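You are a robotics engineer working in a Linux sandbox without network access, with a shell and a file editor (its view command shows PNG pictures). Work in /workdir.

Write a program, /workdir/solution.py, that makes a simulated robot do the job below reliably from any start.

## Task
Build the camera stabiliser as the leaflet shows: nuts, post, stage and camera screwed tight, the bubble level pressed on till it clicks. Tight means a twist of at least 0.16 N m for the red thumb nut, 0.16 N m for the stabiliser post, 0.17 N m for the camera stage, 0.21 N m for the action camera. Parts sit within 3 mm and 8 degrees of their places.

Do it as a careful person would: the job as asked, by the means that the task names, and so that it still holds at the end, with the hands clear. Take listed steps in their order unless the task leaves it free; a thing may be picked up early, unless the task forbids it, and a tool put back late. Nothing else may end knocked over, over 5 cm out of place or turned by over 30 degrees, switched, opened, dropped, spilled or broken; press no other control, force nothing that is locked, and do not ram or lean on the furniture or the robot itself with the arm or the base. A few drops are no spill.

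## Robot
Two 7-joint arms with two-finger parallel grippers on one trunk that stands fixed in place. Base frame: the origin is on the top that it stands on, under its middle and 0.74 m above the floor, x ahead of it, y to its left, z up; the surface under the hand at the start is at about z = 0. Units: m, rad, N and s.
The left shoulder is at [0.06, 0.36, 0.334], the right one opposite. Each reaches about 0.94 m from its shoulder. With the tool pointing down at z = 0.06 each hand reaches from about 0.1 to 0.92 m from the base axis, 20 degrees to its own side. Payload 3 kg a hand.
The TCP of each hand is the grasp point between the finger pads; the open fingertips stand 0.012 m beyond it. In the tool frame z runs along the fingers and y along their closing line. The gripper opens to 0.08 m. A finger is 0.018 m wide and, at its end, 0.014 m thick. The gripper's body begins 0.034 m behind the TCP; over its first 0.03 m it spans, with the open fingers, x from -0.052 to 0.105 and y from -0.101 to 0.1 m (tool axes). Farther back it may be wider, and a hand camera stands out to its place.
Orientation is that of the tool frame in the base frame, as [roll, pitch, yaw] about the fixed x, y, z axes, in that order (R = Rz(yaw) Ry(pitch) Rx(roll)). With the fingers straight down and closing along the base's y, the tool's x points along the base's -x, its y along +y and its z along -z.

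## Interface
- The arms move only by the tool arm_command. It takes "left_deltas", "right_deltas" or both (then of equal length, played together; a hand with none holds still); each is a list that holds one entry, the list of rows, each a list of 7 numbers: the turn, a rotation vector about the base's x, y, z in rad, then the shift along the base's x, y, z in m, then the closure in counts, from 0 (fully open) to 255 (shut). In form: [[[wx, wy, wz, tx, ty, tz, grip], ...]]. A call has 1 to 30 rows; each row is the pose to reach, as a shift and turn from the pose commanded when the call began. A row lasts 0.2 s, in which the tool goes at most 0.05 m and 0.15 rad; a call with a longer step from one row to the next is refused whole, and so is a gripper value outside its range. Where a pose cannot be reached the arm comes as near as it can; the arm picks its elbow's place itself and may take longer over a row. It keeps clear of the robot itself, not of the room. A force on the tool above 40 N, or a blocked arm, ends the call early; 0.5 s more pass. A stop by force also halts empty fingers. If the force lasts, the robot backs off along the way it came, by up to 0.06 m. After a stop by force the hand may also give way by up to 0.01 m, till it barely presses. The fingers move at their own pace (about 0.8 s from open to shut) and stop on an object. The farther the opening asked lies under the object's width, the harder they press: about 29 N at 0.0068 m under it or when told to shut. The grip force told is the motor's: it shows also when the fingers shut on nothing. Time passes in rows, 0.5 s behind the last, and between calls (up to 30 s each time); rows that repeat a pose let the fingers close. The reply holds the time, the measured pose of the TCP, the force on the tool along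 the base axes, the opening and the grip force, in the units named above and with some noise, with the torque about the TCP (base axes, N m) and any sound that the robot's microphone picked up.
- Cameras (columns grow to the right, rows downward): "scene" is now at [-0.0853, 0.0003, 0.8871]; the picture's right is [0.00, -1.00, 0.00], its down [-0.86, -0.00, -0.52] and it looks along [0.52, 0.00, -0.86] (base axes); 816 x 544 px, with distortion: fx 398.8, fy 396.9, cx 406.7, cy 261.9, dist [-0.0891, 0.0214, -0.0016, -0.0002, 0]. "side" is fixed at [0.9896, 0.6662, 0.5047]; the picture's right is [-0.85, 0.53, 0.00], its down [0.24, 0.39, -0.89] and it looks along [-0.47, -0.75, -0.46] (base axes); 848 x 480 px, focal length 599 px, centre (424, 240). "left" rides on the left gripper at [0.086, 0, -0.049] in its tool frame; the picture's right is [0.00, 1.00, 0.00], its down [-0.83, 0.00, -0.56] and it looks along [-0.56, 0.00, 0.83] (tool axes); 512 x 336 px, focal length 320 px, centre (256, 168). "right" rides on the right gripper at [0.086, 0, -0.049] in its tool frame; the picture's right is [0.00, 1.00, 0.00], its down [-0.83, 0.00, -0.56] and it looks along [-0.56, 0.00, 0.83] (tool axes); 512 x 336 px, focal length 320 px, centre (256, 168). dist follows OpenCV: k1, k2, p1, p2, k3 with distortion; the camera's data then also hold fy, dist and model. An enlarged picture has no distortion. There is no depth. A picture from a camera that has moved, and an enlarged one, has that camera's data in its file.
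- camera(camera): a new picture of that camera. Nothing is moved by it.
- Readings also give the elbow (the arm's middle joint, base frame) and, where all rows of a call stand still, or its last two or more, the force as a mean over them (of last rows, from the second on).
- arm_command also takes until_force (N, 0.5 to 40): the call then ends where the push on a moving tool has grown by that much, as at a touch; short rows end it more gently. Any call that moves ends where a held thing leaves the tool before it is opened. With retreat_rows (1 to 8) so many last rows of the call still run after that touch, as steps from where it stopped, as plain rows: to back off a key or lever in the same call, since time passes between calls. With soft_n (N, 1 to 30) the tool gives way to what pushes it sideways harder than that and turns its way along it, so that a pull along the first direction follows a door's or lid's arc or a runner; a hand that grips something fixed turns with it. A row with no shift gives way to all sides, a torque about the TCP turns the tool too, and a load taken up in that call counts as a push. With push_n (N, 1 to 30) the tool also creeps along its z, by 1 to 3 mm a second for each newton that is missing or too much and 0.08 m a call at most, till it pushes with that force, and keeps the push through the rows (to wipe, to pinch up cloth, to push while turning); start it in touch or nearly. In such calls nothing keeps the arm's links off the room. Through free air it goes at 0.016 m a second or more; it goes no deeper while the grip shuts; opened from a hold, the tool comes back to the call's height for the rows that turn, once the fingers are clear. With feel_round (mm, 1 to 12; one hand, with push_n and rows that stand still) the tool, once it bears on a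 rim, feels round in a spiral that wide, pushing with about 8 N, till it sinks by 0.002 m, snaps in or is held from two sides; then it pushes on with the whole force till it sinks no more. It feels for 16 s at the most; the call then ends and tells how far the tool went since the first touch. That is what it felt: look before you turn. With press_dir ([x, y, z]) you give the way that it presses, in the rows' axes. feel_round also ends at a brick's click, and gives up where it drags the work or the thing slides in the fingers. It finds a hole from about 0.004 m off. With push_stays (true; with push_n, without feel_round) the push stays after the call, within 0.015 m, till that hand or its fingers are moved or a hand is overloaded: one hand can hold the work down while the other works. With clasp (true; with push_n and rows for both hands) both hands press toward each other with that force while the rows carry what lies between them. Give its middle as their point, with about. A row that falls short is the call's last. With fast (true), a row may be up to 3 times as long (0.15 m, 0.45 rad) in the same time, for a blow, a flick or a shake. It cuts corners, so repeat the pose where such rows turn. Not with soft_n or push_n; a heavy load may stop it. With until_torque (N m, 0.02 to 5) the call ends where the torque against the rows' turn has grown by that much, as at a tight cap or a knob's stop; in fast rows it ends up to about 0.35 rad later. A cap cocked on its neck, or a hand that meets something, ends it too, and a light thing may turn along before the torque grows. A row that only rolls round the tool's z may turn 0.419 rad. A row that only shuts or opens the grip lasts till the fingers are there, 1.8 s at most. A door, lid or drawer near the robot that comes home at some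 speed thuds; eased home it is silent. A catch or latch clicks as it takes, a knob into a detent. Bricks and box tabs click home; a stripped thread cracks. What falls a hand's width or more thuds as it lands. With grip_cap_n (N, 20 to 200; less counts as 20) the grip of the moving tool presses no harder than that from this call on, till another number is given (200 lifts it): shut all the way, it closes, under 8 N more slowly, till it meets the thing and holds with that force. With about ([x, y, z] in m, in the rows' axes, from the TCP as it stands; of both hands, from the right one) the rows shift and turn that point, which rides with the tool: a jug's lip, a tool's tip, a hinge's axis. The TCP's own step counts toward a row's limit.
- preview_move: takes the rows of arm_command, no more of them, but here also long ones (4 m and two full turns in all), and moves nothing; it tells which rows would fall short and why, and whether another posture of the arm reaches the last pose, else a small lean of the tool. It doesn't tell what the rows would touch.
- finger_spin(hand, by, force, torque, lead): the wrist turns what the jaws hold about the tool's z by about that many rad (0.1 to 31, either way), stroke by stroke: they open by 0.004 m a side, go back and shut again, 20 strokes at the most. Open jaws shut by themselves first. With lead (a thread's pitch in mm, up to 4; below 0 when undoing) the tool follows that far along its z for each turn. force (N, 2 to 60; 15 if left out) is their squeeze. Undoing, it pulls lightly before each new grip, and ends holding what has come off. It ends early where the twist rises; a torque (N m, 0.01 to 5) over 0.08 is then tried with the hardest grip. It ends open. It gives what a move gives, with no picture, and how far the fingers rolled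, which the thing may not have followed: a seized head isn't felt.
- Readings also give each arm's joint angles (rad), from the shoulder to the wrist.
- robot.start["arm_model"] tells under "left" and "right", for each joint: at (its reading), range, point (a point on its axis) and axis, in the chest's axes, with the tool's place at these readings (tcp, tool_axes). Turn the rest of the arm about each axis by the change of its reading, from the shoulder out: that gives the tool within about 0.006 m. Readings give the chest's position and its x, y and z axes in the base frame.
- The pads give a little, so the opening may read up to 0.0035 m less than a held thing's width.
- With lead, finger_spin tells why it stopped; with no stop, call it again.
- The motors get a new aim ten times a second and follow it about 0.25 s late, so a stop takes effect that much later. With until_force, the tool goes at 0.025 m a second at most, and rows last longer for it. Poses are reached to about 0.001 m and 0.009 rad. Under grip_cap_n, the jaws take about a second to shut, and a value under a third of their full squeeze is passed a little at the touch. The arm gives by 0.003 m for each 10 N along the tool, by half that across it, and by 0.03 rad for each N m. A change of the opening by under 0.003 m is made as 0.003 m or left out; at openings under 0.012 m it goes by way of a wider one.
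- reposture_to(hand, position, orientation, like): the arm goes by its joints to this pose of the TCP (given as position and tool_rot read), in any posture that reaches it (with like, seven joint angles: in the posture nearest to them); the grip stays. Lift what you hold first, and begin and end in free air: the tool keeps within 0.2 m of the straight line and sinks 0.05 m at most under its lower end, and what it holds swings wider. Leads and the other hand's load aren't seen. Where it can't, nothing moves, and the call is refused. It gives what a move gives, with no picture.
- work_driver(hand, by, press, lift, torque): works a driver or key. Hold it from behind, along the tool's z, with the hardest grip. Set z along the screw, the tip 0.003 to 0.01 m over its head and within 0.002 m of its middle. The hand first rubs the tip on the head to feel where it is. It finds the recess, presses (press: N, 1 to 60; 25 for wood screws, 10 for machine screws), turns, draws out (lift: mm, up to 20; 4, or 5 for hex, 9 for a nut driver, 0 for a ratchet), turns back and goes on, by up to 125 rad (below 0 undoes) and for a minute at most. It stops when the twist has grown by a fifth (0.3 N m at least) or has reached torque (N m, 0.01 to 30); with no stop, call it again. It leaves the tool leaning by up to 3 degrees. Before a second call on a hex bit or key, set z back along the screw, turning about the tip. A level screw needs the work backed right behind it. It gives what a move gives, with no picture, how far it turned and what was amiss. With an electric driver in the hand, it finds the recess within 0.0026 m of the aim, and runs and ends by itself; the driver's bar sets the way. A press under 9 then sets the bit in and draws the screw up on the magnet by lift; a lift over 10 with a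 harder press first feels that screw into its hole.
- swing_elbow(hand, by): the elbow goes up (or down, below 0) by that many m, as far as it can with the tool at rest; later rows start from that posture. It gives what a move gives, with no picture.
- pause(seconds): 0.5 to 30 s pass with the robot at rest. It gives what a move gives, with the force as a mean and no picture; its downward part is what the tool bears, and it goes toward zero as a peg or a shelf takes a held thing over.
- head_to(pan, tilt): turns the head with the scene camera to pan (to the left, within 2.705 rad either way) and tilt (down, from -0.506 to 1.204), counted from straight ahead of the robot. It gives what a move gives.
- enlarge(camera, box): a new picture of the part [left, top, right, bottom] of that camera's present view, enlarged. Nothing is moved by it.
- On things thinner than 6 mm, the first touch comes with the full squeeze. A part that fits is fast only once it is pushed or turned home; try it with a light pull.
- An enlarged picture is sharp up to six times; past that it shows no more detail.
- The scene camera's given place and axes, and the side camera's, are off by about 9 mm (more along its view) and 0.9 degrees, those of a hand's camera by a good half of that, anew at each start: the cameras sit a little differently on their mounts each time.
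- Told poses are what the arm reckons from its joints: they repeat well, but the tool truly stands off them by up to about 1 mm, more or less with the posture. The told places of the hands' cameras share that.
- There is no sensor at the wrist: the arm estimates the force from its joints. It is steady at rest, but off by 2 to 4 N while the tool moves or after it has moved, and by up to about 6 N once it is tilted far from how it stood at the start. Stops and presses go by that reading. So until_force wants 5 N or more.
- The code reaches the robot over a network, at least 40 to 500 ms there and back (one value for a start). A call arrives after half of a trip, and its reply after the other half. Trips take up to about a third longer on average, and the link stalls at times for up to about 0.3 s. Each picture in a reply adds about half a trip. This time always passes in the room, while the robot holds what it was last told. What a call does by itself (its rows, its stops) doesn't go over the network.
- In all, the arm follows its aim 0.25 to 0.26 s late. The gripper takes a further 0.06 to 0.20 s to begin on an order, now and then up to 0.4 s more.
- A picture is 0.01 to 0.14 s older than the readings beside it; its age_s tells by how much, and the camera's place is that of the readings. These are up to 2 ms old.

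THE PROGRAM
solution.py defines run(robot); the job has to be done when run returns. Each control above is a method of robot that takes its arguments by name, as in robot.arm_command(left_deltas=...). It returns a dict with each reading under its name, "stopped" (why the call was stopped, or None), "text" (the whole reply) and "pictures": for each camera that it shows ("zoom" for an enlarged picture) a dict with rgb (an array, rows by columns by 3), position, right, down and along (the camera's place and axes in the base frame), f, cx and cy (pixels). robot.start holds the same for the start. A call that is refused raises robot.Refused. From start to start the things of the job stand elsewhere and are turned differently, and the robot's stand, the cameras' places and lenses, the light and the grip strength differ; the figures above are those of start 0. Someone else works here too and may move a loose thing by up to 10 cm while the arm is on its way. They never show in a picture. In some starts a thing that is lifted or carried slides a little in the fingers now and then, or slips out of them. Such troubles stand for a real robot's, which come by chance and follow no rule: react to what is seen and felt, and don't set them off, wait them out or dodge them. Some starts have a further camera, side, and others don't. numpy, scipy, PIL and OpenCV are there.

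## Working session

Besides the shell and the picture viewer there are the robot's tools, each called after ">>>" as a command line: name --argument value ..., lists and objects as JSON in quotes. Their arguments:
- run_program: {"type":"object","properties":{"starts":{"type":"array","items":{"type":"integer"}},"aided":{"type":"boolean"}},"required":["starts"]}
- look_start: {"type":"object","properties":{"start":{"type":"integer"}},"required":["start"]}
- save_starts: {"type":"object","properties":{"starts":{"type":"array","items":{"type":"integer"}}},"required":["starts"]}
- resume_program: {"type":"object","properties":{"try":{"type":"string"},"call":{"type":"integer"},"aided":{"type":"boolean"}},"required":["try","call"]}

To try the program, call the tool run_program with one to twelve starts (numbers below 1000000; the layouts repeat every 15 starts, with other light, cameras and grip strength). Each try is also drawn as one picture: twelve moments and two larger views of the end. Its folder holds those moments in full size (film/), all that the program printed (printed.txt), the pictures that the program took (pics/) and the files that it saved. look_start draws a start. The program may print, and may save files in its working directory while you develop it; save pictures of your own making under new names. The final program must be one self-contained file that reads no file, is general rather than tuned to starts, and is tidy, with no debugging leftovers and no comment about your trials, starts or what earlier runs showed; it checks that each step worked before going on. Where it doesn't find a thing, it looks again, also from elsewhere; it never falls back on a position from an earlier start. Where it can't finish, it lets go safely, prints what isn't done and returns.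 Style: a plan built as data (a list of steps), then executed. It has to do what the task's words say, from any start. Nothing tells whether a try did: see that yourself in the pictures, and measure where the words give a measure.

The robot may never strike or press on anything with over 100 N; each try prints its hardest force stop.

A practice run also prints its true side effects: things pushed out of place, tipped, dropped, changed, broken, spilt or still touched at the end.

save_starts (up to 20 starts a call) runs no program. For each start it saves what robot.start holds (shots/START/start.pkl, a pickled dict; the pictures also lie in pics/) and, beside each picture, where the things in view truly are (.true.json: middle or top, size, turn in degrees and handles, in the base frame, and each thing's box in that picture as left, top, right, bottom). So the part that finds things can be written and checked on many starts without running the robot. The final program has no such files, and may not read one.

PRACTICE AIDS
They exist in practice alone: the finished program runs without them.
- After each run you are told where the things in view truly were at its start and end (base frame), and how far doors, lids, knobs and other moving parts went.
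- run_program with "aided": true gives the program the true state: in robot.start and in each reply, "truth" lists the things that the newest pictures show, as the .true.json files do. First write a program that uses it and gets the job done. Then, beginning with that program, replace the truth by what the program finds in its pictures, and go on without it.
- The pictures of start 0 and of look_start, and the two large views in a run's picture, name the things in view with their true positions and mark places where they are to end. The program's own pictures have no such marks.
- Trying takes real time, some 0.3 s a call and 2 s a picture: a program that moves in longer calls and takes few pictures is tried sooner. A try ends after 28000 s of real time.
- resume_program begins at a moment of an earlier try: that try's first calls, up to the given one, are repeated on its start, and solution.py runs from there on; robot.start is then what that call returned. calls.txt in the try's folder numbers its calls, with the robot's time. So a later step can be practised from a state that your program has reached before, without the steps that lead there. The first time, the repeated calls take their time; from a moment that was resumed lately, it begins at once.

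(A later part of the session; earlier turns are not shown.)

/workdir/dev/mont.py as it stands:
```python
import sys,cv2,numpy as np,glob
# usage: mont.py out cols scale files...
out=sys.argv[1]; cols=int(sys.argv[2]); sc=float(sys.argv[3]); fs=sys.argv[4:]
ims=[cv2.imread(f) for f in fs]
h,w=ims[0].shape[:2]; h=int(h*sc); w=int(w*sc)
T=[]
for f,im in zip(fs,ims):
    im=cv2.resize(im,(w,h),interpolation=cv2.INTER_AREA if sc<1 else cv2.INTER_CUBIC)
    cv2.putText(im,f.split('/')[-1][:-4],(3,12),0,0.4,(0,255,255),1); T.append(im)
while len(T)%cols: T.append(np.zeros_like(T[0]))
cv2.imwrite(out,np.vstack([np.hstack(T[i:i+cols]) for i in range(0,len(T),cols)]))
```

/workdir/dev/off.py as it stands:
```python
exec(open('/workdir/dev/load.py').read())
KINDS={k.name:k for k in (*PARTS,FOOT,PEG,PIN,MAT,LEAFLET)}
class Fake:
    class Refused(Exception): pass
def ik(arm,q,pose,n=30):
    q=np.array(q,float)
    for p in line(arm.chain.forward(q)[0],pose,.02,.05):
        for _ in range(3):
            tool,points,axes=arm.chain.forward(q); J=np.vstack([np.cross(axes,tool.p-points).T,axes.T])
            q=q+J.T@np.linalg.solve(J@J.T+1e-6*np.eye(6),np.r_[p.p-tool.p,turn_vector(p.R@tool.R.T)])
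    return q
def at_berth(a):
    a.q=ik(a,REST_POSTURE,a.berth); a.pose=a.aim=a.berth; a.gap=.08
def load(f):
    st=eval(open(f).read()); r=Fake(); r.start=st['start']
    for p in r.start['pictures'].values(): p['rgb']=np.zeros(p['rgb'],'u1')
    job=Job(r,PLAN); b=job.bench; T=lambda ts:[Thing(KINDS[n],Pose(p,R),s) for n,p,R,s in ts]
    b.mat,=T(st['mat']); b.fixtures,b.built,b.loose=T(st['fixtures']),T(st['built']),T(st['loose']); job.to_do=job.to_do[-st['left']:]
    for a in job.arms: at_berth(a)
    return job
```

```bash
cd /workdir; cat dev/wrap.py dev/build.py dev/dry.py; ls runs; ls runs/020_start20 | head -30; nproc
```

```text
# ======== DEV HARNESS
import pickle,time as _time,base64,traceback,functools,types
np.set_printoptions(precision=1,suppress=True,linewidth=250); cv2.setNumThreads(1)
_log=open(OPT.get('log','log.txt'),'w'); _S=types.SimpleNamespace(n=0,t=0,depth=0,truth=[],views=[],job=None,t0=_time.time(),pic=0)
def L(*a): print('%5d %6.1f'%(_S.n,_S.t),' '*_S.depth,*a,file=_log,flush=True)
def PS(p): return '%s yaw %.1f tilt %.1f'%(p.p*1000,p.yaw/DEG,p.tilt/DEG)
def TS(t):
    s='%s %s s%.2f'%(t.kind.name,PS(t.pose),t.score)
    c=[u for u in _S.truth if u['name']==t.kind.name and 'tilt' in u]
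    if c:
        u=min(c,key=lambda u:norm(t.centre-u['centre'])); s+=' | err %s true yaw %s tilt %s'%((t.centre-u['centre'])*1000,u['yaw'],u['tilt'])
    return s
class Proxy:
    def __init__(s,r,start): s._r=r; s.start=start; s.Refused=r.Refused
    def __getattr__(s,name):
        def call(**kw):
            _S.n+=1
            if _time.time()-_S.t0>OPT.get('wall',3600) or _S.n>OPT.get('calls',1800): L('LIMIT'); print('LIMIT'); raise SystemError
            try: r=getattr(s._r,name)(**kw)
            except s._r.Refused as e: _S.n-=OPT.get('refused_uncounted',0); L('REFUSED',name,e); raise
            _S.t=r.get('time',_S.t)
            if r.get('truth') and r.get('pictures'): _S.truth=r['truth']
            side=kw.get('hand') or ('left' if 'left_deltas' in kw else 'right' if 'right_deltas' in kw else None)
            if side:
                rows=np.array(kw.get(side+'_deltas',[[[0]*7]])[0]); R=Rotation.from_euler('xyz',r[side+'_tool_rot']).as_matrix()
                extra=[l for l in r['text'].split('\n') if l and not l.startswith(('left_','right_','chest','head pan','time','left joints','right joints'))]
                L('.',side[0],name[:4]*(name!='arm_command'),'n%d'%len(rows),'g%d'%rows[-1][6],*['%s=%s'%(k[-6:],v) for k,v in kw.items() if k.startswith(('until','push','feel'))],'p',np.array(r[side+'_position'])*1000,'yaw %.1f tilt %.1f'%(Pose(R=R@DOWN).yaw/DEG,angle_between(R[:,2],-Z)/DEG),'F',r[side+'_wrist_force'],'T',r[side+'_ft_torque'],'gap %.1f gf %.0f el %.2f'%(r[side+'_finger_gap']*1000,r[side+'_grip_force'],r[side+'_elbow'][2]),'q',np.array(r[side+'_joint angles']) if len(rows)>8 else '',' | '.join(extra).replace('the commanded pose is now the measured one','').replace('the force on the tool changed by as much as','F').replace('the torque grew by the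 amount asked','T').replace(' (%s hand)'%side,'')[:300])
            return r
        return call
def _draw(view,things):
    im=view.rgb[...,::-1].clip(0,255).astype('u1').copy()
    for t in things:
        P,T=t.outline(view.eye,max(5*view.scale(t.centre),1*MM)); P=P[view.in_sight(P,[o for o in things if o is not t])]
        for u in view.project(P): cv2.circle(im,(int(round(u[0])),int(round(u[1]))),0,(255,0,255),-1)
    return im
def _save(tag,extra=()):
    if not OPT.get('pics',1): _S.views=[]; return
    b=_S.job.bench; things=[t for t in [*b.things,*extra] if t]
    for v in _S.views[-3:]:
        _S.pic+=1; ex=[a.load.moved(v.tool) for a in _S.job.arms if a.load and hasattr(v,'tool') and tag in('line_up','measure_load')]
        try: cv2.imwrite('v%04d_%d_%s.jpg'%(_S.n,_S.pic,tag),_draw(v,things+ex),[1,80])
        except Exception as e: L('draw failed',e)
    _S.views=[]
def _wrap(cls,name,after=None,save=False):
    f=getattr(cls,name)
    @functools.wraps(f)
    def g(self,*a,**k):
        c0=_time.process_time(); L('>',name,*[x.kind.name if isinstance(x,Thing) else x.side if isinstance(x,Arm) else x.name if isinstance(x,Kind) else '' for x in a]); _S.depth+=1
        try:
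            r=f(self,*a,**k)
            if after: after(self,r,*a)
            if save: _save(name)
            return r
        except Failed as e:
            L('FAILED',e); _save('failed_'+name); raise
        finally:
            _S.depth-=1
            if _time.process_time()-c0>8: L('cpu',name,'%.0f'%(_time.process_time()-c0))
    setattr(cls,name,g)
def _all(self,r,*a):
    for t in self.bench.things: L(TS(t))
_snap=Camera.snap
def snap(self,*a): v=_snap(self,*a); _S.views.append(v); return v
Camera.snap=snap
_lk=likeness
def likeness(things,views,others=(),**k):
    s=_lk(things,views,others,**k)
    import sys
    fn=sys._getframe(1).f_code.co_name
    if fn in('grip','measure_load'): L('likeness',fn,'%.2f'%s,TS(things[0]))
    if fn=='seek_work': L('work %.2f'%s,PS(things[0].pose))
    return s
_wrap(Job,'lift',lambda s,r,a,t:L('illusion',(a.illusion(a.load.centre)-a.load.centre)*1000,turn_vector(a.illusion.R)/DEG,'known',PS(a.load.pose)),True)
_wrap(Eyes,'first_survey',_all,True); _wrap(Eyes,'survey',_all,True); _wrap(Eyes,'search',_all,True)
_wrap(Eyes,'calibrate',lambda s,r,a:(L('mount',a.camera.mount.p*1000,turn_vector(a.camera.mount.R)/DEG,a.camera.mat_colour),_all(s,r)),True)
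_wrap(Eyes,'examine',lambda s,r,a,t:L(TS(t)),True)
_wrap(Job,'grip',lambda s,r,a,t,g,c:L('grasp',PS(g.pose),'gap %.0f margin %.0f cost %.2f'%(g.gap*1000,g.margin*1000,g.cost),'load',PS(a.load.pose)),True)
_wrap(Job,'line_up',lambda s,r,a,st:L('tip',r[0]*1000,'home',PS(r[1]),'load',PS(a.load.pose),'foot',PS(s.bench.foot.pose)),True)
_wrap(Job,'sight',lambda s,r,a,st,p:L('height %.1f'%(r*1000),TS(p),'foot',TS(s.bench.foot)),True)
for _n in ('restage','lay_down','fetch','thread_on','free_hands','take_hold'): _wrap(Job,_n,None,_n=='restage')
for _n in ('turn_tight','push_to_click'): _wrap(Job,_n,lambda s,r,*a:L('felt',r))
_KINDS={k.name:k for k in (*PARTS,FOOT,PEG,PIN,MAT,LEAFLET)}
def _dump(job):
    b=job.bench; T=lambda ts:[(t.kind.name,t.pose.p.tolist(),t.pose.R.tolist(),float(t.score)) for t in ts]; P=lambda p:(p.p.tolist(),p.R.tolist())
    st={k:v for k,v in job.robot.start.items() if k not in('pictures','truth','text')}; st['text']=''
    st['pictures']={c:{k:(v.shape if k=='rgb' else np.array(v).tolist()) for k,v in p.items()} for c,p in job.robot.start['pictures'].items()}
    return dict(start=st,mat=T([b.mat]),fixtures=T(b.fixtures),built=T(b.built),loose=T(b.loose),left=len(job.to_do),n=_S.n,head=P(job.eyes.head_pose),
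        cams=[(P(c.mount),c.mat_colour.tolist()) for c in [a.camera for a in job.arms]+[job.eyes.head]],cal=[a.calibrated for a in job.arms],closure=[a.closure for a in job.arms])
def _step(f):
    def g(job,step):
        k=len(PLAN)-len(job.to_do)
        if k>=OPT.get('stop',99): raise SystemError
        L('=== STEP',k,step.name,'wall %.0f'%(_time.time()-_S.t0))
        if k and OPT.get('pics',1) and not getattr(step,'dumped',0): open('state%02d.txt'%k,'w').write(repr(_dump(job))); step.dumped=1
        return f(job,step)
    return g
_ACT={s:s.action for s in PLAN}
def run(robot):
    st=OPT.get('state')
    if st:
        for p in st['start']['pictures'].values(): p['rgb']=np.zeros(p['rgb'],'u1')
    job=_S.job=Job(Proxy(robot,st['start'] if st else robot.start),PLAN)
    if st:
        b=job.bench; T=lambda ts:[Thing(_KINDS[n],Pose(p,R),s) for n,p,R,s in ts]
        b.mat,=T(st['mat']); b.fixtures,b.built,b.loose=T(st['fixtures']),T(st['built']),T(st['loose']); job.to_do=job.to_do[-st['left']:]; _S.n=st['n']; job.eyes.head_pose=Pose(*st['head'])
        for c,(m,col) in zip([a.camera for a in job.arms]+[job.eyes.head],st['cams']): c.mount,c.mat_colour=Pose(*m),np.array(col)
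        for a,c,cl in zip(job.arms,st['cal'],st['closure']): a.calibrated=c; a.closure=cl; a.read(robot.start); a.aim=a.pose
    for s in PLAN: s.action=_step(_ACT[s]); s.dumped=0
    try:
        if 'extra' in globals(): extra(job)
        else: job.carry_out()
    except SystemError: pass
    except Exception: L(traceback.format_exc()); print(traceback.format_exc()[-500:])
    L('END left',len(job.to_do)); print('left',len(job.to_do),'t',_S.t,'wall %.0f'%(_time.time()-_S.t0))
import glob,sys
src=''.join(open(f).read().rstrip('\n')+'\n\n\n' for f in sorted(glob.glob('/workdir/src/[a-z]_*.py'))).rstrip('\n')+'\n'
if sys.argv[1:]!=['final']:
    o=dict(a.split('=') for a in sys.argv[1:]); opt={k:(eval(open(v).read()) if k=='state' else int(v)) for k,v in o.items() if k!='extra'}
    src+='\nOPT=%r\n'%opt+open('/workdir/dev/wrap.py').read()+(open(o['extra']).read() if 'extra' in o else '')
    if 'state' in opt: print('resume at call',opt['state']['n'])
compile(src,'solution.py','exec'); open('/workdir/solution.py','w').write(src); print(src.count('\n'),'lines')
exec(open('/workdir/dev/off.py').read())
import traceback
def fit(*a,**k): return Pose()
def likeness(*a,**k): return .5
def slide(view,t,*a): t.score=1-abs(t.pose.p[2])*.1-abs(wrapped(t.pose.yaw-(J.pending or t).pose.yaw))*.01
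class V:
    def in_sight(s,p,o): return np.ones(len(p),bool)
def snap(s,p):
    v=V(); v.tool=s.pose; v.pose=s.pose@s.lens; v.eye=v.pose.p; return v
Arm.snap=snap
def examine(s,arm,t):
    f=s.look(arm,around(t.centre,.12),.17+1.5*t.kind.radius,t); s.look(arm,around(t.centre,.03),.13+1.5*t.kind.radius,t,f)
    if t.pose.tilt<4*DEG: t.pose=t.pose.turned(swing(t.pose.axis,Z),t.centre)
    t.pose=t.pose.shifted(-Z*s.bench.height_over_ground(t.kind,t.pose)*(t.pose.p[2]<.05))
Eyes.examine=examine; Eyes.calibrate=lambda s,a:None
def survey(s):
    for a in s.arms: a.park()
Eyes.survey=survey; Eyes.search=lambda s,k:None
OUT=[]
def note(*a): OUT.append(' '.join(map(str,a)))
_g=Job.grip
def grip(s,arm,t,g,c):
    s.robot.width=g.width-.001; s.robot.rolled=0; note(arm.side[0]+':%s@%d,%d/t%.0f lean%.0f m%.0f'%(t.kind.name.split()[-1][:4],*t.centre[:2]*1000,t.pose.tilt/DEG,angle_between(g.pose.axis,-Z)/DEG,g.margin*1000)) if VERB or t.pose.tilt>.9 or g.margin<.01 or t.kind is HANDLE else 0
    return _g(s,arm,t,g,c)
Job.grip=grip
_l=Job.lay_down
def lay_down(s,arm):
    _l(s,arm); t=s.bench.loose[-1]; note('-> %d,%d/t%.0f'%(*t.centre[:2]*1000,t.pose.tilt/DEG))
Job.lay_down=lay_down
_t=Job.thread_on
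def thread_on(s,arm,st):
    if st.kind is HANDLE: note('[handle yaw %.0f tool %s]'%(wrapped(arm.load.moved(arm.pose).pose.yaw-s.bench.foot.pose.yaw)/DEG,arm.pose.axis.round(1)))
    return _t(s,arm,st)
Job.thread_on=thread_on
def reply(a,stopped=None):
    return {a.side+'_position':a.true.p,a.side+'_tool_rot':Rotation.from_matrix(a.true.R).as_euler('xyz'),a.side+'_joint angles':a.tq,a.side+'_finger_gap':a.tgap,a.side+'_wrist_force':[0]*3,a.side+'_ft_torque':[0]*3,'text':'click','stopped':stopped}
def arm_command(s,**k):
    a=next(a for a in J.arms if a.side+'_deltas' in k); base=a.true; stopped=None
    for r in k[a.side+'_deltas'][0]:
        p=Pose(base.p+r[3:6],turn(r[:3])@base.R); roll=lean_and_roll(a.true,p)[1]
        if 'until_torque' in k:
            s.rolled+=roll
            if s.rolled>J.to_do[0].turns*2*np.pi>0: stopped='torque'; break
        a.tq=ik(a,a.tq,p); a.true=p; a.low=min(a.low,a.chain.forward(a.tq)[1][3][2])
        if ((a.tq<a.chain.range[:,0])|(a.tq>a.chain.range[:,1])).any() and not OUT[-1].startswith('LIMIT'): note('LIMIT',a.tq.round(1),p.p.round(2))
        a.tgap=s.width if r[6]==255 else .08*(1-r[6]/255)
    return reply(a,stopped)
def reposture_to(s,hand,**k):
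    a=next(a for a in J.arms if a.side==hand); a.tq=ik(a,np.array(REST_POSTURE)*([1]*7 if hand=='right' else [-1,1,-1,1,-1,1,-1]),a.berth); a.true=a.berth; return reply(a)
Fake.arm_command=arm_command; Fake.reposture_to=reposture_to
VERB='-v' in sys.argv
print_=print
def print(*a): note('!!',*a)
def start(f):
    global J
    J=load(f); OUT.clear(); note(f.split('/')[1])
    for a in J.arms: a.tgap=.08; a.low=1; a.read(J.robot.reposture_to(hand=a.side))
    return J
if __name__=='__main__' and not globals().get('LIB'):
  for f in [a for a in sys.argv[1:] if a[0]!='-']:
    start(f); t0=time.time()
    try: J.carry_out()
    except Exception: note(traceback.format_exc())
    print_(*OUT,'| left',len(J.to_do),'elbow %.2f %.2f'%tuple(a.low for a in J.arms),'cpu %.0f'%(time.time()-t0),flush=True)
002_start2
003_start0
004_start0
005_start0
006_start10
007_start10
008_start10
008_start12
009_start10
010_start10
011_start10
012_start10
013_start15
013_start16
013_start17
013_start18
013_start19
013_start20
013_start21
013_start22
013_start23
013_start24
013_start25
013_start26
014_start15
014_start16
015_start15
016_start15
016_start17
016_start25
017_start16
017_start18
017_start19
017_start20
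018_start15
018_start17
018_start25
018_start28
019_start17
020_start15
020_start16
020_start17
020_start18
020_start19
020_start20
020_start21
020_start22
020_start23
020_start25
calls.txt
film
film.png
log.txt
pics
printed.txt
solution.py
state01.txt
state02.txt
state03.txt
state04.txt
state05.txt
state06.txt
state07.txt
state08.txt
state09.txt
state10.txt
state11.txt
state12.txt
state13.txt
state14.txt
v0009_1_first_survey.jpg
v0009_2_first_survey.jpg
v0009_3_first_survey.jpg
v0023_4_calibrate.jpg
v0023_5_calibrate.jpg
v0023_6_calibrate.jpg
v0041_7_calibrate.jpg
v0041_8_calibrate.jpg
v0041_9_calibrate.jpg
2
```

```bash
cd /workdir; cat dev/fl.py dev/off.py; grep -n "=== STEP" runs/020_start20/log.txt | tail -8; ls runs/020_start20/*.jpg | tail -32 | xargs -n1 basename | tr '\n' ' '
```

```text
import sys,re
# usage: fl.py run from to [width]  : compact log between calls, without survey listings
run,a,b=sys.argv[1],int(sys.argv[2]),int(sys.argv[3]); w=int(sys.argv[4]) if len(sys.argv)>4 else 210
skip=None
for l in open('/workdir/runs/%s/log.txt'%run):
    m=re.match(r' *(\d+) +[\d.]+ ( *)(.*)',l)
    if not m or not a<=int(m[1])<=b: continue
    t=m[3]
    if t.startswith(('> survey','> search','> calibrate','> first')): skip=len(m[2])
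    elif skip is not None and len(m[2])<=skip: skip=None
    if skip is not None and re.search(r' s[01]\.\d\d',t) and not t.startswith(('work','like')): continue
    t=re.sub(r' T \[.*?\]','',t) if '-T' not in sys.argv else t
    t=re.sub(r'; the commanded pose.*?(?=\||$)','',t); t=re.sub(r' +',' ',t).replace('[ ','[').replace(' ]',']').replace('counterweight','cw').replace('stabiliser ','')
    print(m[1],t[:w])
exec(open('/workdir/dev/load.py').read())
KINDS={k.name:k for k in (*PARTS,FOOT,PEG,PIN,MAT,LEAFLET)}
class Fake:
    class Refused(Exception): pass
def ik(arm,q,pose,n=30):
    q=np.array(q,float)
    for p in line(arm.chain.forward(q)[0],pose,.02,.05):
        for _ in range(3):
            tool,points,axes=arm.chain.forward(q); J=np.vstack([np.cross(axes,tool.p-points).T,axes.T])
            q=q+J.T@np.linalg.solve(J@J.T+1e-6*np.eye(6),np.r_[p.p-tool.p,turn_vector(p.R@tool.R.T)])
    return q
def at_berth(a):
    a.q=ik(a,REST_POSTURE,a.berth); a.pose=a.aim=a.berth; a.gap=.08
def load(f):
    st=eval(open(f).read()); r=Fake(); r.start=st['start']
    for p in r.start['pictures'].values(): p['rgb']=np.zeros(p['rgb'],'u1')
    job=Job(r,PLAN); b=job.bench; T=lambda ts:[Thing(KINDS[n],Pose(p,R),s) for n,p,R,s in ts]
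    b.mat,=T(st['mat']); b.fixtures,b.built,b.loose=T(st['fixtures']),T(st['built']),T(st['loose']); job.to_do=job.to_do[-st['left']:]
    for a in job.arms: at_berth(a)
    return job
523:  360  751.9  === STEP 11 screw on the post wall 1717
645:  459  964.2  === STEP 12 put on the bearing ring wall 2211
677:  479  999.9  === STEP 13 put on the handle wall 2258
717:  492 1030.8  === STEP 13 put on the handle wall 2303
786:  526 1115.5  === STEP 13 put on the handle wall 2397
872:  566 1206.9  === STEP 13 put on the handle wall 2523
913:  588 1263.7  === STEP 14 point the handle ahead wall 2596
986:  617 1325.1  === STEP 14 point the handle ahead wall 2689
v0504_90_lift.jpg v0509_91_restage.jpg v0515_92_examine.jpg v0515_93_examine.jpg v0520_94_failed_grip.jpg v0526_95_survey.jpg v0526_96_survey.jpg v0530_97_examine.jpg v0530_98_examine.jpg v0535_99_grip.jpg v0538_100_lift.jpg v0543_101_restage.jpg v0547_102_examine.jpg v0547_103_examine.jpg v0552_104_grip.jpg v0555_105_lift.jpg v0557_106_failed_line_up.jpg v0566_107_survey.jpg v0566_108_survey.jpg v0570_109_examine.jpg v0570_110_examine.jpg v0575_111_grip.jpg v0578_112_lift.jpg v0580_113_line_up.jpg v0588_114_sight.jpg v0595_115_grip.jpg v0600_116_sight.jpg v0605_117_grip.jpg v0610_118_failed_sight.jpg v0617_119_survey.jpg v0617_120_survey.jpg v0617_121_survey.jpg 
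```

View /workdir/start0/pics/000_scene.png

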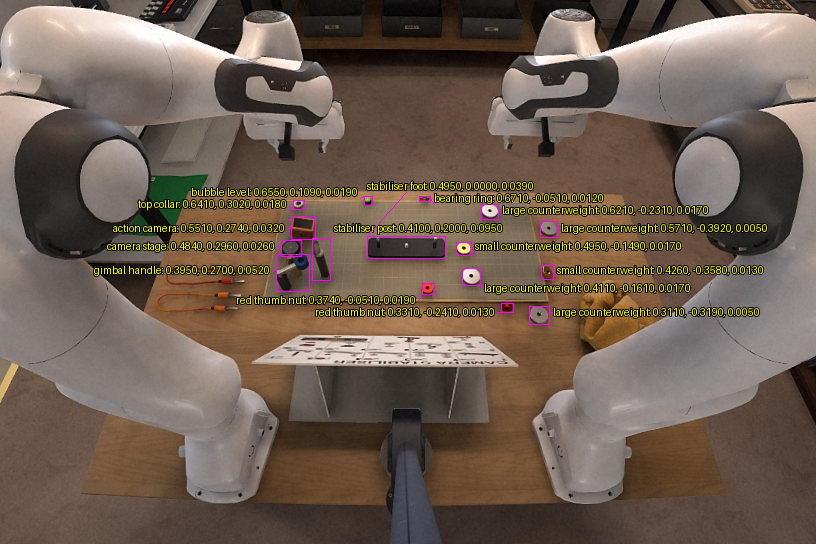

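```bash
cd /workdir; python dev/fl.py 020_start20 479 620 190 | grep -v "^[0-9]* work\|likeness" | head -170
```

```text
479 height -0.0 bearing ring [492.6 -3. 140.] yaw 89.6 tilt 0.0 s0.65 | err [-0.4 1. 1.] true yaw -74.0 tilt 0 foot foot [492.6 -2.9 12.] yaw 89.6 tilt 0.0 s0.00 | err [-0.4 0.1 -0.1] true yaw 9
479 === STEP 13 put on the handle wall 2258
479 > fetch 
479 > examine left gimbal handle
480 . l n9 g0 p [265.2 102.4 179.] yaw 60.2 tilt 0.1 F [1.3, -0.8, -2.6] gap 79.4 gf 0 el 0.53 q [-0.2 -1. 1.3 2.8 1.1 1.1 1.2] 
482 . l n17 g0 p [246.4 170.2 154.5] yaw -30.2 tilt 15.2 F [1.3, -1.4, -0.3] gap 79.4 gf 0 el 0.62 q [-0.1 -0.6 1. 2.9 0.7 1. -0.3] 
483 gimbal handle [277.5 179.3 15.9] yaw -25.0 tilt 88.7 s0.40 | err [-49. 17.2 6.5] true yaw 161.0 tilt 90
483 > restage left gimbal handle
484 . l n6 g0 p [246.2 170.2 379.8] yaw -30.1 tilt 15.0 F [0.2, -1.5, -2.8] gap 79.4 gf 0 el 0.57 q 
485 . l repo n1 g0 p [359.6 620.3 360.3] yaw 34.5 tilt 0.1 F [-0.8, -1.6, -3.1] gap 79.4 gf 0 el 0.65 q 
485 > examine right gimbal handle
486 . r n22 g0 p [135. 158.5 334.2] yaw -30.6 tilt 0.4 F [0.7, -0.2, -0.8] gap 79.8 gf 0 el 0.60 q [-0.1 -0.6 1.4 2.1 0.6 1.2 1.5] right hand out of reach, approached as far as the arm can: row 
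486 FAILED the arm was held up on its way
486 FAILED the arm was held up on its way
486 > free_hands
487 . r n1 g0 p [134.9 159. 334.4] yaw -30.6 tilt 0.1 F [0.2, 0.0, -1.0] gap 79.8 gf 0 el 0.60 q 
488 . r n3 g0 p [134.9 158.8 389.1] yaw -30.6 tilt 0.1 F [1.4, 1.0, -1.2] gap 79.8 gf 0 el 0.61 q 
488 > survey
489 . r n2 g0 p [135. 158.8 389.6] yaw -30.6 tilt 0.1 F [0.8, 0.3, -1.1] gap 79.8 gf 0 el 0.61 q 
490 . r repo n1 g0 p [359.8 -620.2 360.2] yaw -34.4 tilt 0.1 F [1.4, 0.4, -0.5] gap 79.8 gf 0 el 0.65 q 
492 === STEP 13 put on the handle wall 2303
492 > fetch 
492 > examine left gimbal handle
493 . l n21 g0 p [345. 341.5 212.8] yaw -120.0 tilt 20.0 F [1.2, -0.6, -2.1] gap 79.4 gf 0 el 0.63 q [0.5 -0.6 -0.7 2.9 -0.1 1. -2.] 
495 . l n13 g0 p [350.2 119.1 185.3] yaw 149.7 tilt 0.1 F [1.3, 0.1, -3.1] gap 79.4 gf 0 el 0.66 q [1.2 -0.3 -0.6 2.8 -0.3 0.6 -2.8] 
496 gimbal handle [277.7 179.4 16.] yaw 158.8 tilt 89.9 s0.55 | err [-0.4 0.9 0.4] true yaw 161.0 tilt 90
496 > restage left gimbal handle
496 > grip left gimbal handle 
497 . l n4 g184 p [322.7 176.5 74.5] yaw 160.6 tilt 10.0 F [-0.8, -0.8, -1.3] gap 21.9 gf 0 el 0.65 q 
499 . l n1 g184 p [321.5 176.4 64.6] yaw 160.7 tilt 10.0 F [0.6, -0.5, -1.0] gap 21.9 gf 0 el 0.64 q 
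500 . l n5 g184 _force=8 p [314.4 179.3 22.4] yaw 160.2 tilt 10.0 F [-0.4, -2.4, -1.4] gap 21.9 gf 0 el 0.62 q stopped in row 5: F was asked
501 . l n1 g255 p [314.5 179.4 22.6] yaw 160.2 tilt 10.0 F [-0.2, -2.1, -1.2] gap 9.1 gf 37 el 0.62 q 
501 grasp [313.9 179.4 20.9] yaw -19.3 tilt 170.0 gap 22 margin 4 cost 1.00 load [-33.1 12. 12.4] yaw -0.1 tilt 90.0
501 > lift left gimbal handle
503 . l n3 g255 p [314.3 179.8 42.6] yaw 160.2 tilt 10.0 F [-0.4, -1.5, -4.3] gap 9.1 gf 37 el 0.63 q 
504 . l n2 g255 p [314.1 179.8 77.6] yaw 160.2 tilt 10.0 F [-0.2, -0.7, -4.8] gap 9.1 gf 36 el 0.65 q 
504 illusion [0.5 0. -0.3] [0. 0. 0.] known [-33.5 13.5 13.5] yaw 25.2 tilt 86.7
505 > lay_down left
506 . l n19 g255 p [446.2 -218.7 71.6] yaw 160.2 tilt 6.6 F [-0.2, -1.2, -2.8] gap 9.1 gf 37 el 0.48 q [1.3 0.9 -0.4 1.5 0.4 1. -2.7] 
507 . l n4 g255 _force=8 p [446.3 -218.7 36.9] yaw 160.2 tilt 6.6 F [-0.4, -0.9, -0.4] gap 9.1 gf 37 el 0.46 q 
508 . l n1 g187 p [446.3 -218.8 36.8] yaw 160.2 tilt 6.6 F [-0.4, -1.1, -0.2] gap 21.3 gf 0 el 0.46 q 
509 . l n3 g187 p [451.2 -222.2 91.1] yaw 160.2 tilt 6.6 F [0.1, 0.1, -2.0] gap 21.3 gf 0 el 0.48 q 
510 . l n8 g187 p [422.1 -179.1 380.3] yaw 160.2 tilt 6.4 F [1.4, -0.9, -2.5] gap 21.3 gf 0 el 0.60 q 
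511 . l repo n1 g0 p [359.8 620.3 359.7] yaw 34.6 tilt 0.1 F [-0.4, -0.6, -1.5] gap 21.3 gf 0 el 0.65 q 
511 > examine right gimbal handle
512 . r n11 g0 p [368.7 -245.3 190.9] yaw 0.1 tilt 0.2 F [1.3, -0.8, 0.3] gap 79.8 gf 0 el 0.65 q [0.2 -0.4 0.2 2.9 0.1 0.6 0.3] 
514 . r n13 g0 p [421.3 -281.9 158.3] yaw 90.1 tilt 0.3 F [0.9, 0.2, -1.1] gap 79.8 gf 0 el 0.66 q [0.4 -0.2 -0.2 2.8 -0.1 0.5 -1.3] 
515 gimbal handle [410.3 -218.1 28.2] yaw 172.7 tilt 90.9 s0.55 | err [-0.3 -0.8 0.7] true yaw 160.0 tilt 90
515 > restage right gimbal handle
515 > grip right gimbal handle 
516 . r n10 g184 p [445.6 -216.6 80.8] yaw 159.8 tilt 0.9 F [0.8, -0.1, -0.9] gap 21.9 gf 0 el 0.63 q [0.5 0.2 -0.1 2.7 0. 0.3 -2.4] 
518 . r n1 g184 p [446. -217.7 70.8] yaw 159.8 tilt 0.8 F [1.2, 0.3, 0.4] gap 21.9 gf 0 el 0.63 q 
519 . r n5 g184 _force=8 p [445.9 -218.4 25.7] yaw 159.8 tilt 0.7 F [0.2, -0.1, -0.3] gap 21.9 gf 0 el 0.60 q 
520 . r n1 g255 p [445.8 -218.5 25.5] yaw 159.8 tilt 0.7 F [0.1, 0.1, -0.2] gap 10.1 gf 37 el 0.60 q 
520 FAILED the fingers did not close well on the gimbal handle
520 FAILED the fingers did not close well on the gimbal handle
520 FAILED the fingers did not close well on the gimbal handle
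520 cpu fetch 10
520 > free_hands
521 . r n1 g184 p [445.8 -218.4 25.5] yaw 159.8 tilt 0.7 F [0.1, 0.1, -0.1] gap 22.0 gf 0 el 0.60 q 
522 . r n3 g184 p [445.6 -217.1 81.] yaw 159.8 tilt 0.8 F [1.3, -0.5, -1.4] gap 22.0 gf 0 el 0.63 q 
522 > survey
523 . r n8 g184 p [445.4 -217.4 380.8] yaw 159.8 tilt 0.8 F [0.6, -0.1, -0.1] gap 22.0 gf 0 el 0.65 q 
524 . r repo n1 g0 p [360.4 -620.3 359.6] yaw -34.6 tilt 0.2 F [1.3, 0.8, -1.0] gap 22.0 gf 0 el 0.65 q 
526 === STEP 13 put on the handle wall 2397
526 > fetch 
526 > examine right gimbal handle
527 . r n11 g0 p [363.9 -241.9 191.8] yaw 0.4 tilt 0.1 F [0.8, -0.8, 0.3] gap 79.4 gf 0 el 0.65 q [0.2 -0.4 0.2 2.9 0.1 0.7 0.3] 
529 . r n13 g0 p [422.4 -282.3 157.5] yaw 90.2 tilt 0.3 F [0.2, 0.5, 0.1] gap 79.4 gf 0 el 0.66 q [0.4 -0.2 -0.2 2.8 -0.1 0.5 -1.3] 
530 gimbal handle [410.3 -217.5 28.3] yaw 175.6 tilt 91.1 s0.56 | err [-0.3 -0.3 0.9] true yaw 160.0 tilt 90
530 > restage right gimbal handle
530 > grip right gimbal handle 
531 . r n10 g184 p [445.3 -216.4 81.3] yaw 159.8 tilt 1.3 F [0.3, -0.7, 0.2] gap 22.2 gf 0 el 0.63 q [0.4 0.2 -0.1 2.7 -0. 0.3 -2.4] 
533 . r n1 g184 p [445.8 -216.4 71.3] yaw 159.7 tilt 1.2 F [1.5, -0.2, -0.7] gap 22.2 gf 0 el 0.63 q 
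534 . r n5 g184 _force=8 p [445.8 -217. 26.5] yaw 159.7 tilt 1.3 F [0.4, -1.0, 0.0] gap 22.2 gf 0 el 0.60 q 
535 . r n1 g255 p [445.8 -217.1 26.5] yaw 159.7 tilt 1.2 F [0.5, -1.0, 0.0] gap 9.3 gf 37 el 0.60 q 
535 grasp [445.4 -217.8 25.8] yaw -20.4 tilt 178.9 gap 22 margin 18 cost 0.03 load [-32.4 12. -1.6] yaw -179.5 tilt 90.0
535 > lift right gimbal handle
537 . r n3 g255 p [445.5 -217.6 45.8] yaw 159.7 tilt 1.2 F [1.2, -0.5, -0.8] gap 9.1 gf 37 el 0.61 q 
538 . r n2 g255 p [445.6 -217.3 81.4] yaw 159.7 tilt 1.2 F [0.8, -0.2, -1.9] gap 9.1 gf 37 el 0.63 q 
538 illusion [0.1 0. -0.7] [0. 0.9 0.] known [-33.6 14. -1.1] yaw 154.8 tilt 88.4
539 > lay_down right
540 . r n4 g255 p [564.4 -217.7 65.5] yaw 159.6 tilt 4.5 F [0.9, -0.5, -1.8] gap 9.1 gf 37 el 0.59 q 
541 . r n4 g255 _force=8 p [564.5 -217.4 30.7] yaw 159.6 tilt 4.5 F [0.8, 0.3, -0.9] gap 9.1 gf 37 el 0.57 q 
542 . r n1 g187 p [564.4 -217.4 30.8] yaw 159.6 tilt 4.5 F [0.8, 0.3, -0.3] gap 21.3 gf 0 el 0.57 q 
543 . r n3 g187 p [560.4 -219. 85.3] yaw 159.6 tilt 4.5 F [1.4, 0.7, -2.0] gap 21.3 gf 0 el 0.60 q 
543 > examine right gimbal handle
544 . r n21 g0 p [488.8 -245. 190.6] yaw 0.3 tilt 0.1 F [0.8, 0.4, -1.4] gap 80.0 gf 0 el 0.66 q [0.7 -0.1 -0.4 2.6 -0. 0.6 0.3] 
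546 . r n13 g0 p [544.7 -280.2 156.2] yaw 90.0 tilt 0.1 F [-0.2, 0.8, 0.1] gap 80.0 gf 0 el 0.64 q [0.6 0.1 -0.5 2.4 0.1 0.6 -1.5] 
547 gimbal handle [529.2 -216.7 28.3] yaw 175.0 tilt 91.2 s0.52 | err [-0.7 -0.7 0.8] true yaw 159.0 tilt 90
547 > grip right gimbal handle 
548 . r n27 g132 p [576.1 -261. 83.7] yaw -110.7 tilt 3.8 F [0.9, -0.1, -0.3] gap 38.8 gf 0 el 0.57 q [1. 0.6 -0.8 2.2 0.7 0.7 1.6] 
550 . r n1 g132 p [575. -260.7 72.9] yaw -110.6 tilt 3.8 F [0.4, 0.1, -0.2] gap 38.8 gf 0 el 0.56 q 
551 . r n5 g132 _force=8 p [572.5 -259.4 28.5] yaw -110.6 tilt 3.8 F [1.0, 0.3, -1.3] gap 38.8 gf 0 el 0.54 q 
552 . r n1 g255 p [572.4 -259.2 28.4] yaw -110.6 tilt 3.8 F [0.8, 0.5, -0.9] gap 23.8 gf 37 el 0.54 q 
552 grasp [572.7 -260.1 27.7] yaw 69.1 tilt 175.8 gap 38 margin 18 cost 0.20 load [25. -56. 3.6] yaw -161.6 tilt 88.8
552 > lift right gimbal handle
554 . r n3 g255 p [571.6 -258.9 48.2] yaw -110.6 tilt 3.8 F [0.7, 0.1, -2.6] gap 23.8 gf 37 el 0.55 q 
555 . r n2 g255 p [571.7 -259. 82.5] yaw -110.6 tilt 3.9 F [1.1, -0.5, -0.9] gap 23.8 gf 37 el 0.57 q 
555 illusion [1.4 0. -1.2] [0. 0.6 0.] known [25. -56.1 4.] yaw 163.5 tilt 88.8
556 . r n13 g255 p [547. -21.5 210.2] yaw 58.3 tilt 91.1 F [0.9, 0.3, -3.2] gap 23.8 gf 37 el 0.60 q [0.7 0.4 -0.4 2.3 2.2 1.4 0.4] 
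556 > thread_on right 
556 > line_up right 
557 FAILED the work is not where it was
557 FAILED the work is not where it was
557 > free_hands
558 . r n4 g255 p [546.3 -21.4 248.4] yaw 59.1 tilt 91.0 F [0.2, -0.7, -3.9] gap 23.8 gf 37 el 0.62 q 
558 > lay_down right
559 . r n13 g255 p [575.5 -259.8 65.3] yaw -106.1 tilt 1.8 F [1.0, 1.4, -1.3] gap 23.8 gf 37 el 0.56 q [1. 0.6 -0.7 2.2 0.8 0.6 1.5] 
560 . r n4 g255 _force=8 p [575.2 -258.8 30.1] yaw -106.1 tilt 1.9 F [1.1, 0.1, -0.7] gap 23.8 gf 37 el 0.54 q 
561 . r n1 g140 p [575. -258.7 30.] yaw -106.1 tilt 1.9 F [0.7, 0.2, -1.0] gap 35.7 gf 0 el 0.54 q 
562 . r n3 g140 p [575.9 -260.3 84.4] yaw -106.1 tilt 2.0 F [1.2, 0.3, -1.7] gap 35.7 gf 0 el 0.57 q 
562 > survey
563 . r n8 g140 p [575.5 -260.2 381.1] yaw -106.1 tilt 1.9 F [1.6, 0.2, -0.8] gap 35.7 gf 0 el 0.66 q 
564 . r repo n1 g0 p [360.1 -619.4 359.7] yaw -34.7 tilt 0.2 F [1.5, 0.0, 0.5] gap 35.7 gf 0 el 0.65 q 
566 === STEP 13 put on the handle wall 2523
566 > fetch 
566 > examine right gimbal handle
567 . r n11 g0 p [487.5 -244.8 189.6] yaw 0.4 tilt 0.2 F [-0.1, -1.6, -1.0] gap 80.0 gf 0 el 0.66 q [0.1 -0.1 0.1 2.6 0. 0.6 0.2] 
569 . r n13 g0 p [546.7 -282. 155.8] yaw 90.5 tilt 0.1 F [-0.6, -0.4, -1.0] gap 80.0 gf 0 el 0.64 q [0. 0.1 0.1 2.4 -0. 0.6 -1.4] 
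570 gimbal handle [527.8 -219.3 28.3] yaw 179.1 tilt 91.1 s0.56 | err [-1. -0.9 0.9] true yaw 164.0 tilt 90
570 > grip right gimbal handle 
571 . r n26 g132 p [578.2 -260.4 82.9] yaw -106.4 tilt 4.1 F [0.9, 0.8, -1.2] gap 38.8 gf 0 el 0.59 q [0.5 0.4 -0.3 2.2 0.3 0.6 1.8] 
573 . r n1 g132 p [577.4 -259.6 72.9] yaw -106.3 tilt 4.1 F [1.7, -0.1, -0.1] gap 38.8 gf 0 el 0.59 q 
574 . r n5 g132 _force=8 p [574.8 -258.6 28.3] yaw -106.3 tilt 4.1 F [1.9, -0.3, 0.2] gap 38.8 gf 0 el 0.56 q 
575 . r n1 g255 p [574.7 -258.5 28.4] yaw -106.3 tilt 4.1 F [1.7, -0.2, 0.5] gap 23.8 gf 37 el 0.56 q 
575 grasp [574.5 -259.2 27.9] yaw 73.5 tilt 176.1 gap 38 margin 18 cost 0.19 load [25.3 -56. 4.] yaw 172.0 tilt 88.8
575 > lift right gimbal handle
577 . r n3 g255 p [574.5 -258.6 48.5] yaw -106.3 tilt 4.1 F [0.6, 0.0, -1.9] gap 23.8 gf 37 el 0.57 q 
578 . r n2 g255 p [574.4 -259. 83.4] yaw -106.3 tilt 4.2 F [0.5, -0.6, -1.2] gap 23.8 gf 38 el 0.59 q 
578 illusion [0.8 0. -1.3] [0. 0.4 0.] known [25.3 -56.3 4.2] yaw 157.2 tilt 88.8
579 . r n13 g255 p [546.3 -21.3 209.] yaw 49.7 tilt 91.2 F [1.2, 0.2, -3.1] gap 23.8 gf 37 el 0.60 q [0.1 0.4 0.3 2.3 2.1 1.3 0.3] 
579 > thread_on right 
579 > line_up right 
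580 tip [493. -3.8 189.] home [546.1 -21.9 122.4] yaw -89.1 tilt 89.0 load [25.3 -56.1 4.3] yaw 118.2 tilt 89.0 foot [493. -3.8 12.] yaw 89.4 tilt 0.0
581 . r n5 g255 p [546.2 -22.7 166.7] yaw 70.7 tilt 91.0 F [1.1, 1.3, -1.6] gap 23.8 gf 37 el 0.57 q 
582 . r n4 g255 p [546. -22.3 166.2] yaw 70.9 tilt 91.0 F [0.8, -0.5, -1.6] gap 23.8 gf 37 el 0.57 q 
583 . r n4 g255 p [545.9 -21.5 166.7] yaw 70.7 tilt 91.0 F [1.4, 0.3, -2.1] gap 23.8 gf 37 el 0.57 q 
584 . r n9 g255 _force=8 p [546.3 -21.2 122.5] yaw 70.0 tilt 91.0 F [0.9, 1.4, -1.3] gap 23.8 gf 37 el 0.54 q [0.1 0.6 0.2 2.2 2.1 1.3 0.2] 
585 . r n1 g140 p [546.3 -21.2 122.6] yaw 69.6 tilt 91.0 F [0.9, 1.4, -0.9] gap 35.7 gf 0 el 0.54 q 
586 . r n3 g140 p [531.7 -74.2 122.] yaw 68.5 tilt 91.0 F [1.0, 1.1, -2.4] gap 35.7 gf 0 el 0.56 q 
586 > sight right gimbal handle
587 . r n17 g0 p [460.7 54.6 331.3] yaw -59.8 tilt 0.0 F [0.9, -0.7, -0.5] gap 79.8 gf 0 el 0.64 q [0.3 0.1 0.5 2. -0.1 1.1 1.9] 
588 height -0.3 gimbal handle [493.1 -3.9 147.7] yaw 73.9 tilt 0.0 s0.44 | err [2. -1.8 0.7] true yaw 75.0 tilt 3 foot foot [493.1 -3.8 12.] yaw 89.6 tilt 0.0 s0.00 | err [0.1 -0.8 -0.1] true ya
588 === STEP 14 point the handle ahead wall 2596
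589 . r n3 g0 p [460.6 54.7 380.1] yaw -59.8 tilt 0.1 F [0.2, -0.3, -2.2] gap 79.8 gf 0 el 0.64 q 
590 . r repo n1 g0 p [359.8 -619.6 360.1] yaw -34.4 tilt 0.2 F [1.0, -0.5, -0.4] gap 79.8 gf 0 el 0.65 q 
590 > take_hold left gimbal handle
590 > grip left gimbal handle 
591 . l n16 g108 p [492.2 -4.3 218.9] yaw -1.1 tilt 0.2 F [-0.8, 1.0, -1.9] gap 46.2 gf 0 el 0.63 q [0.3 0.2 0.4 2.1 -0.1 0.8 0.8] 
593 . l n1 g108 p [493.2 -2.9 209.] yaw -0.5 tilt 0.1 F [-0.3, 0.0, -0.5] gap 46.2 gf 0 el 0.62 q 
594 . l n5 g108 _force=8 p [493.1 -3. 164.2] yaw -0.5 tilt 0.1 F [0.6, -0.2, -2.0] gap 46.2 gf 0 el 0.61 q 
595 . l n1 g255 p [493.1 -2.9 164.4] yaw -0.5 tilt 0.1 F [0.5, -0.3, -2.0] gap 30.0 gf 37 el 0.61 q 
595 grasp [493.1 -3.8 164.] yaw 178.9 tilt 180.0 gap 46 margin 10 cost 0.49 load [-0.2 0. 16.3] yaw 105.0 tilt 179.9
596 . l n2 g255 torque=0.3 p [493. -2.8 164.4] yaw 15.0 tilt 0.1 F [-0.4, -1.5, -3.4] gap 30.0 gf 37 el 0.61 q 
597 . l n1 g121 p [493.1 -2.8 164.4] yaw 15.0 tilt 0.1 F [0.1, -1.1, -3.4] gap 42.2 gf 0 el 0.61 q 
598 . l n3 g121 p [493.3 -3.1 219.4] yaw 15.0 tilt 0.1 F [-0.3, -0.9, -2.8] gap 42.2 gf 0 el 0.63 q 
598 > sight left gimbal handle
599 . l n7 g0 p [436.2 28.6 332.2] yaw -30.3 tilt 0.3 F [-0.2, -0.5, -1.8] gap 80.0 gf 0 el 0.66 q 
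600 height 2.7 gimbal handle [492.8 -2.6 150.7] yaw 81.7 tilt 0.0 s0.32 | err [4.6 -0.8 4.7] true yaw 86.0 tilt 4 foot foot [492.7 -2.7 12.] yaw 89.5 tilt 0.0 s0.00 | err [-0.3 0.3 -0.1] true ya
600 > take_hold left gimbal handle
600 > grip left gimbal handle 
601 . l n6 g108 p [493. -3.3 219.3] yaw 6.5 tilt 0.2 F [-1.0, -0.9, -2.4] gap 46.0 gf 0 el 0.63 q 
603 . l n1 g108 p [493.1 -2.9 209.3] yaw 10.1 tilt 0.1 F [-0.3, -0.9, -1.6] gap 46.0 gf 0 el 0.63 q 
604 . l n5 g108 _force=8 p [493.1 -2.6 164.2] yaw 10.0 tilt 0.1 F [-1.1, -1.3, -0.9] gap 46.0 gf 0 el 0.61 q 
605 . l n1 g255 p [493.1 -2.7 164.3] yaw 10.0 tilt 0.1 F [-0.8, -1.5, -0.9] gap 30.0 gf 37 el 0.61 q 
605 grasp [492.7 -2.7 164.] yaw -173.3 tilt 180.0 gap 46 margin 10 cost 0.49 load [-0.3 0. 16.2] yaw 104.8 tilt 179.9
606 . l n1 g255 torque=0.3 p [493. -2.8 164.3] yaw 17.7 tilt 0.1 F [-1.1, -1.3, -0.1] gap 30.0 gf 37 el 0.61 q 
607 . l n1 g121 p [493. -2.7 164.2] yaw 17.6 tilt 0.1 F [-1.4, -1.3, -0.2] gap 42.2 gf 0 el 0.61 q 
608 . l n3 g121 p [493.3 -2.8 219.4] yaw 17.7 tilt 0.1 F [0.5, -0.8, -2.9] gap 42.2 gf 0 el 0.63 q 
```

```bash
cd /workdir/runs/020_start20; python ../../dev/mont.py /workdir/tmp/m.png 3 1 v0580_113_line_up.jpg v0588_114_sight.jpg v0595_115_grip.jpg v0600_116_sight.jpg v0605_117_grip.jpg v0610_118_failed_sight.jpg
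```

```text
(no output)
```

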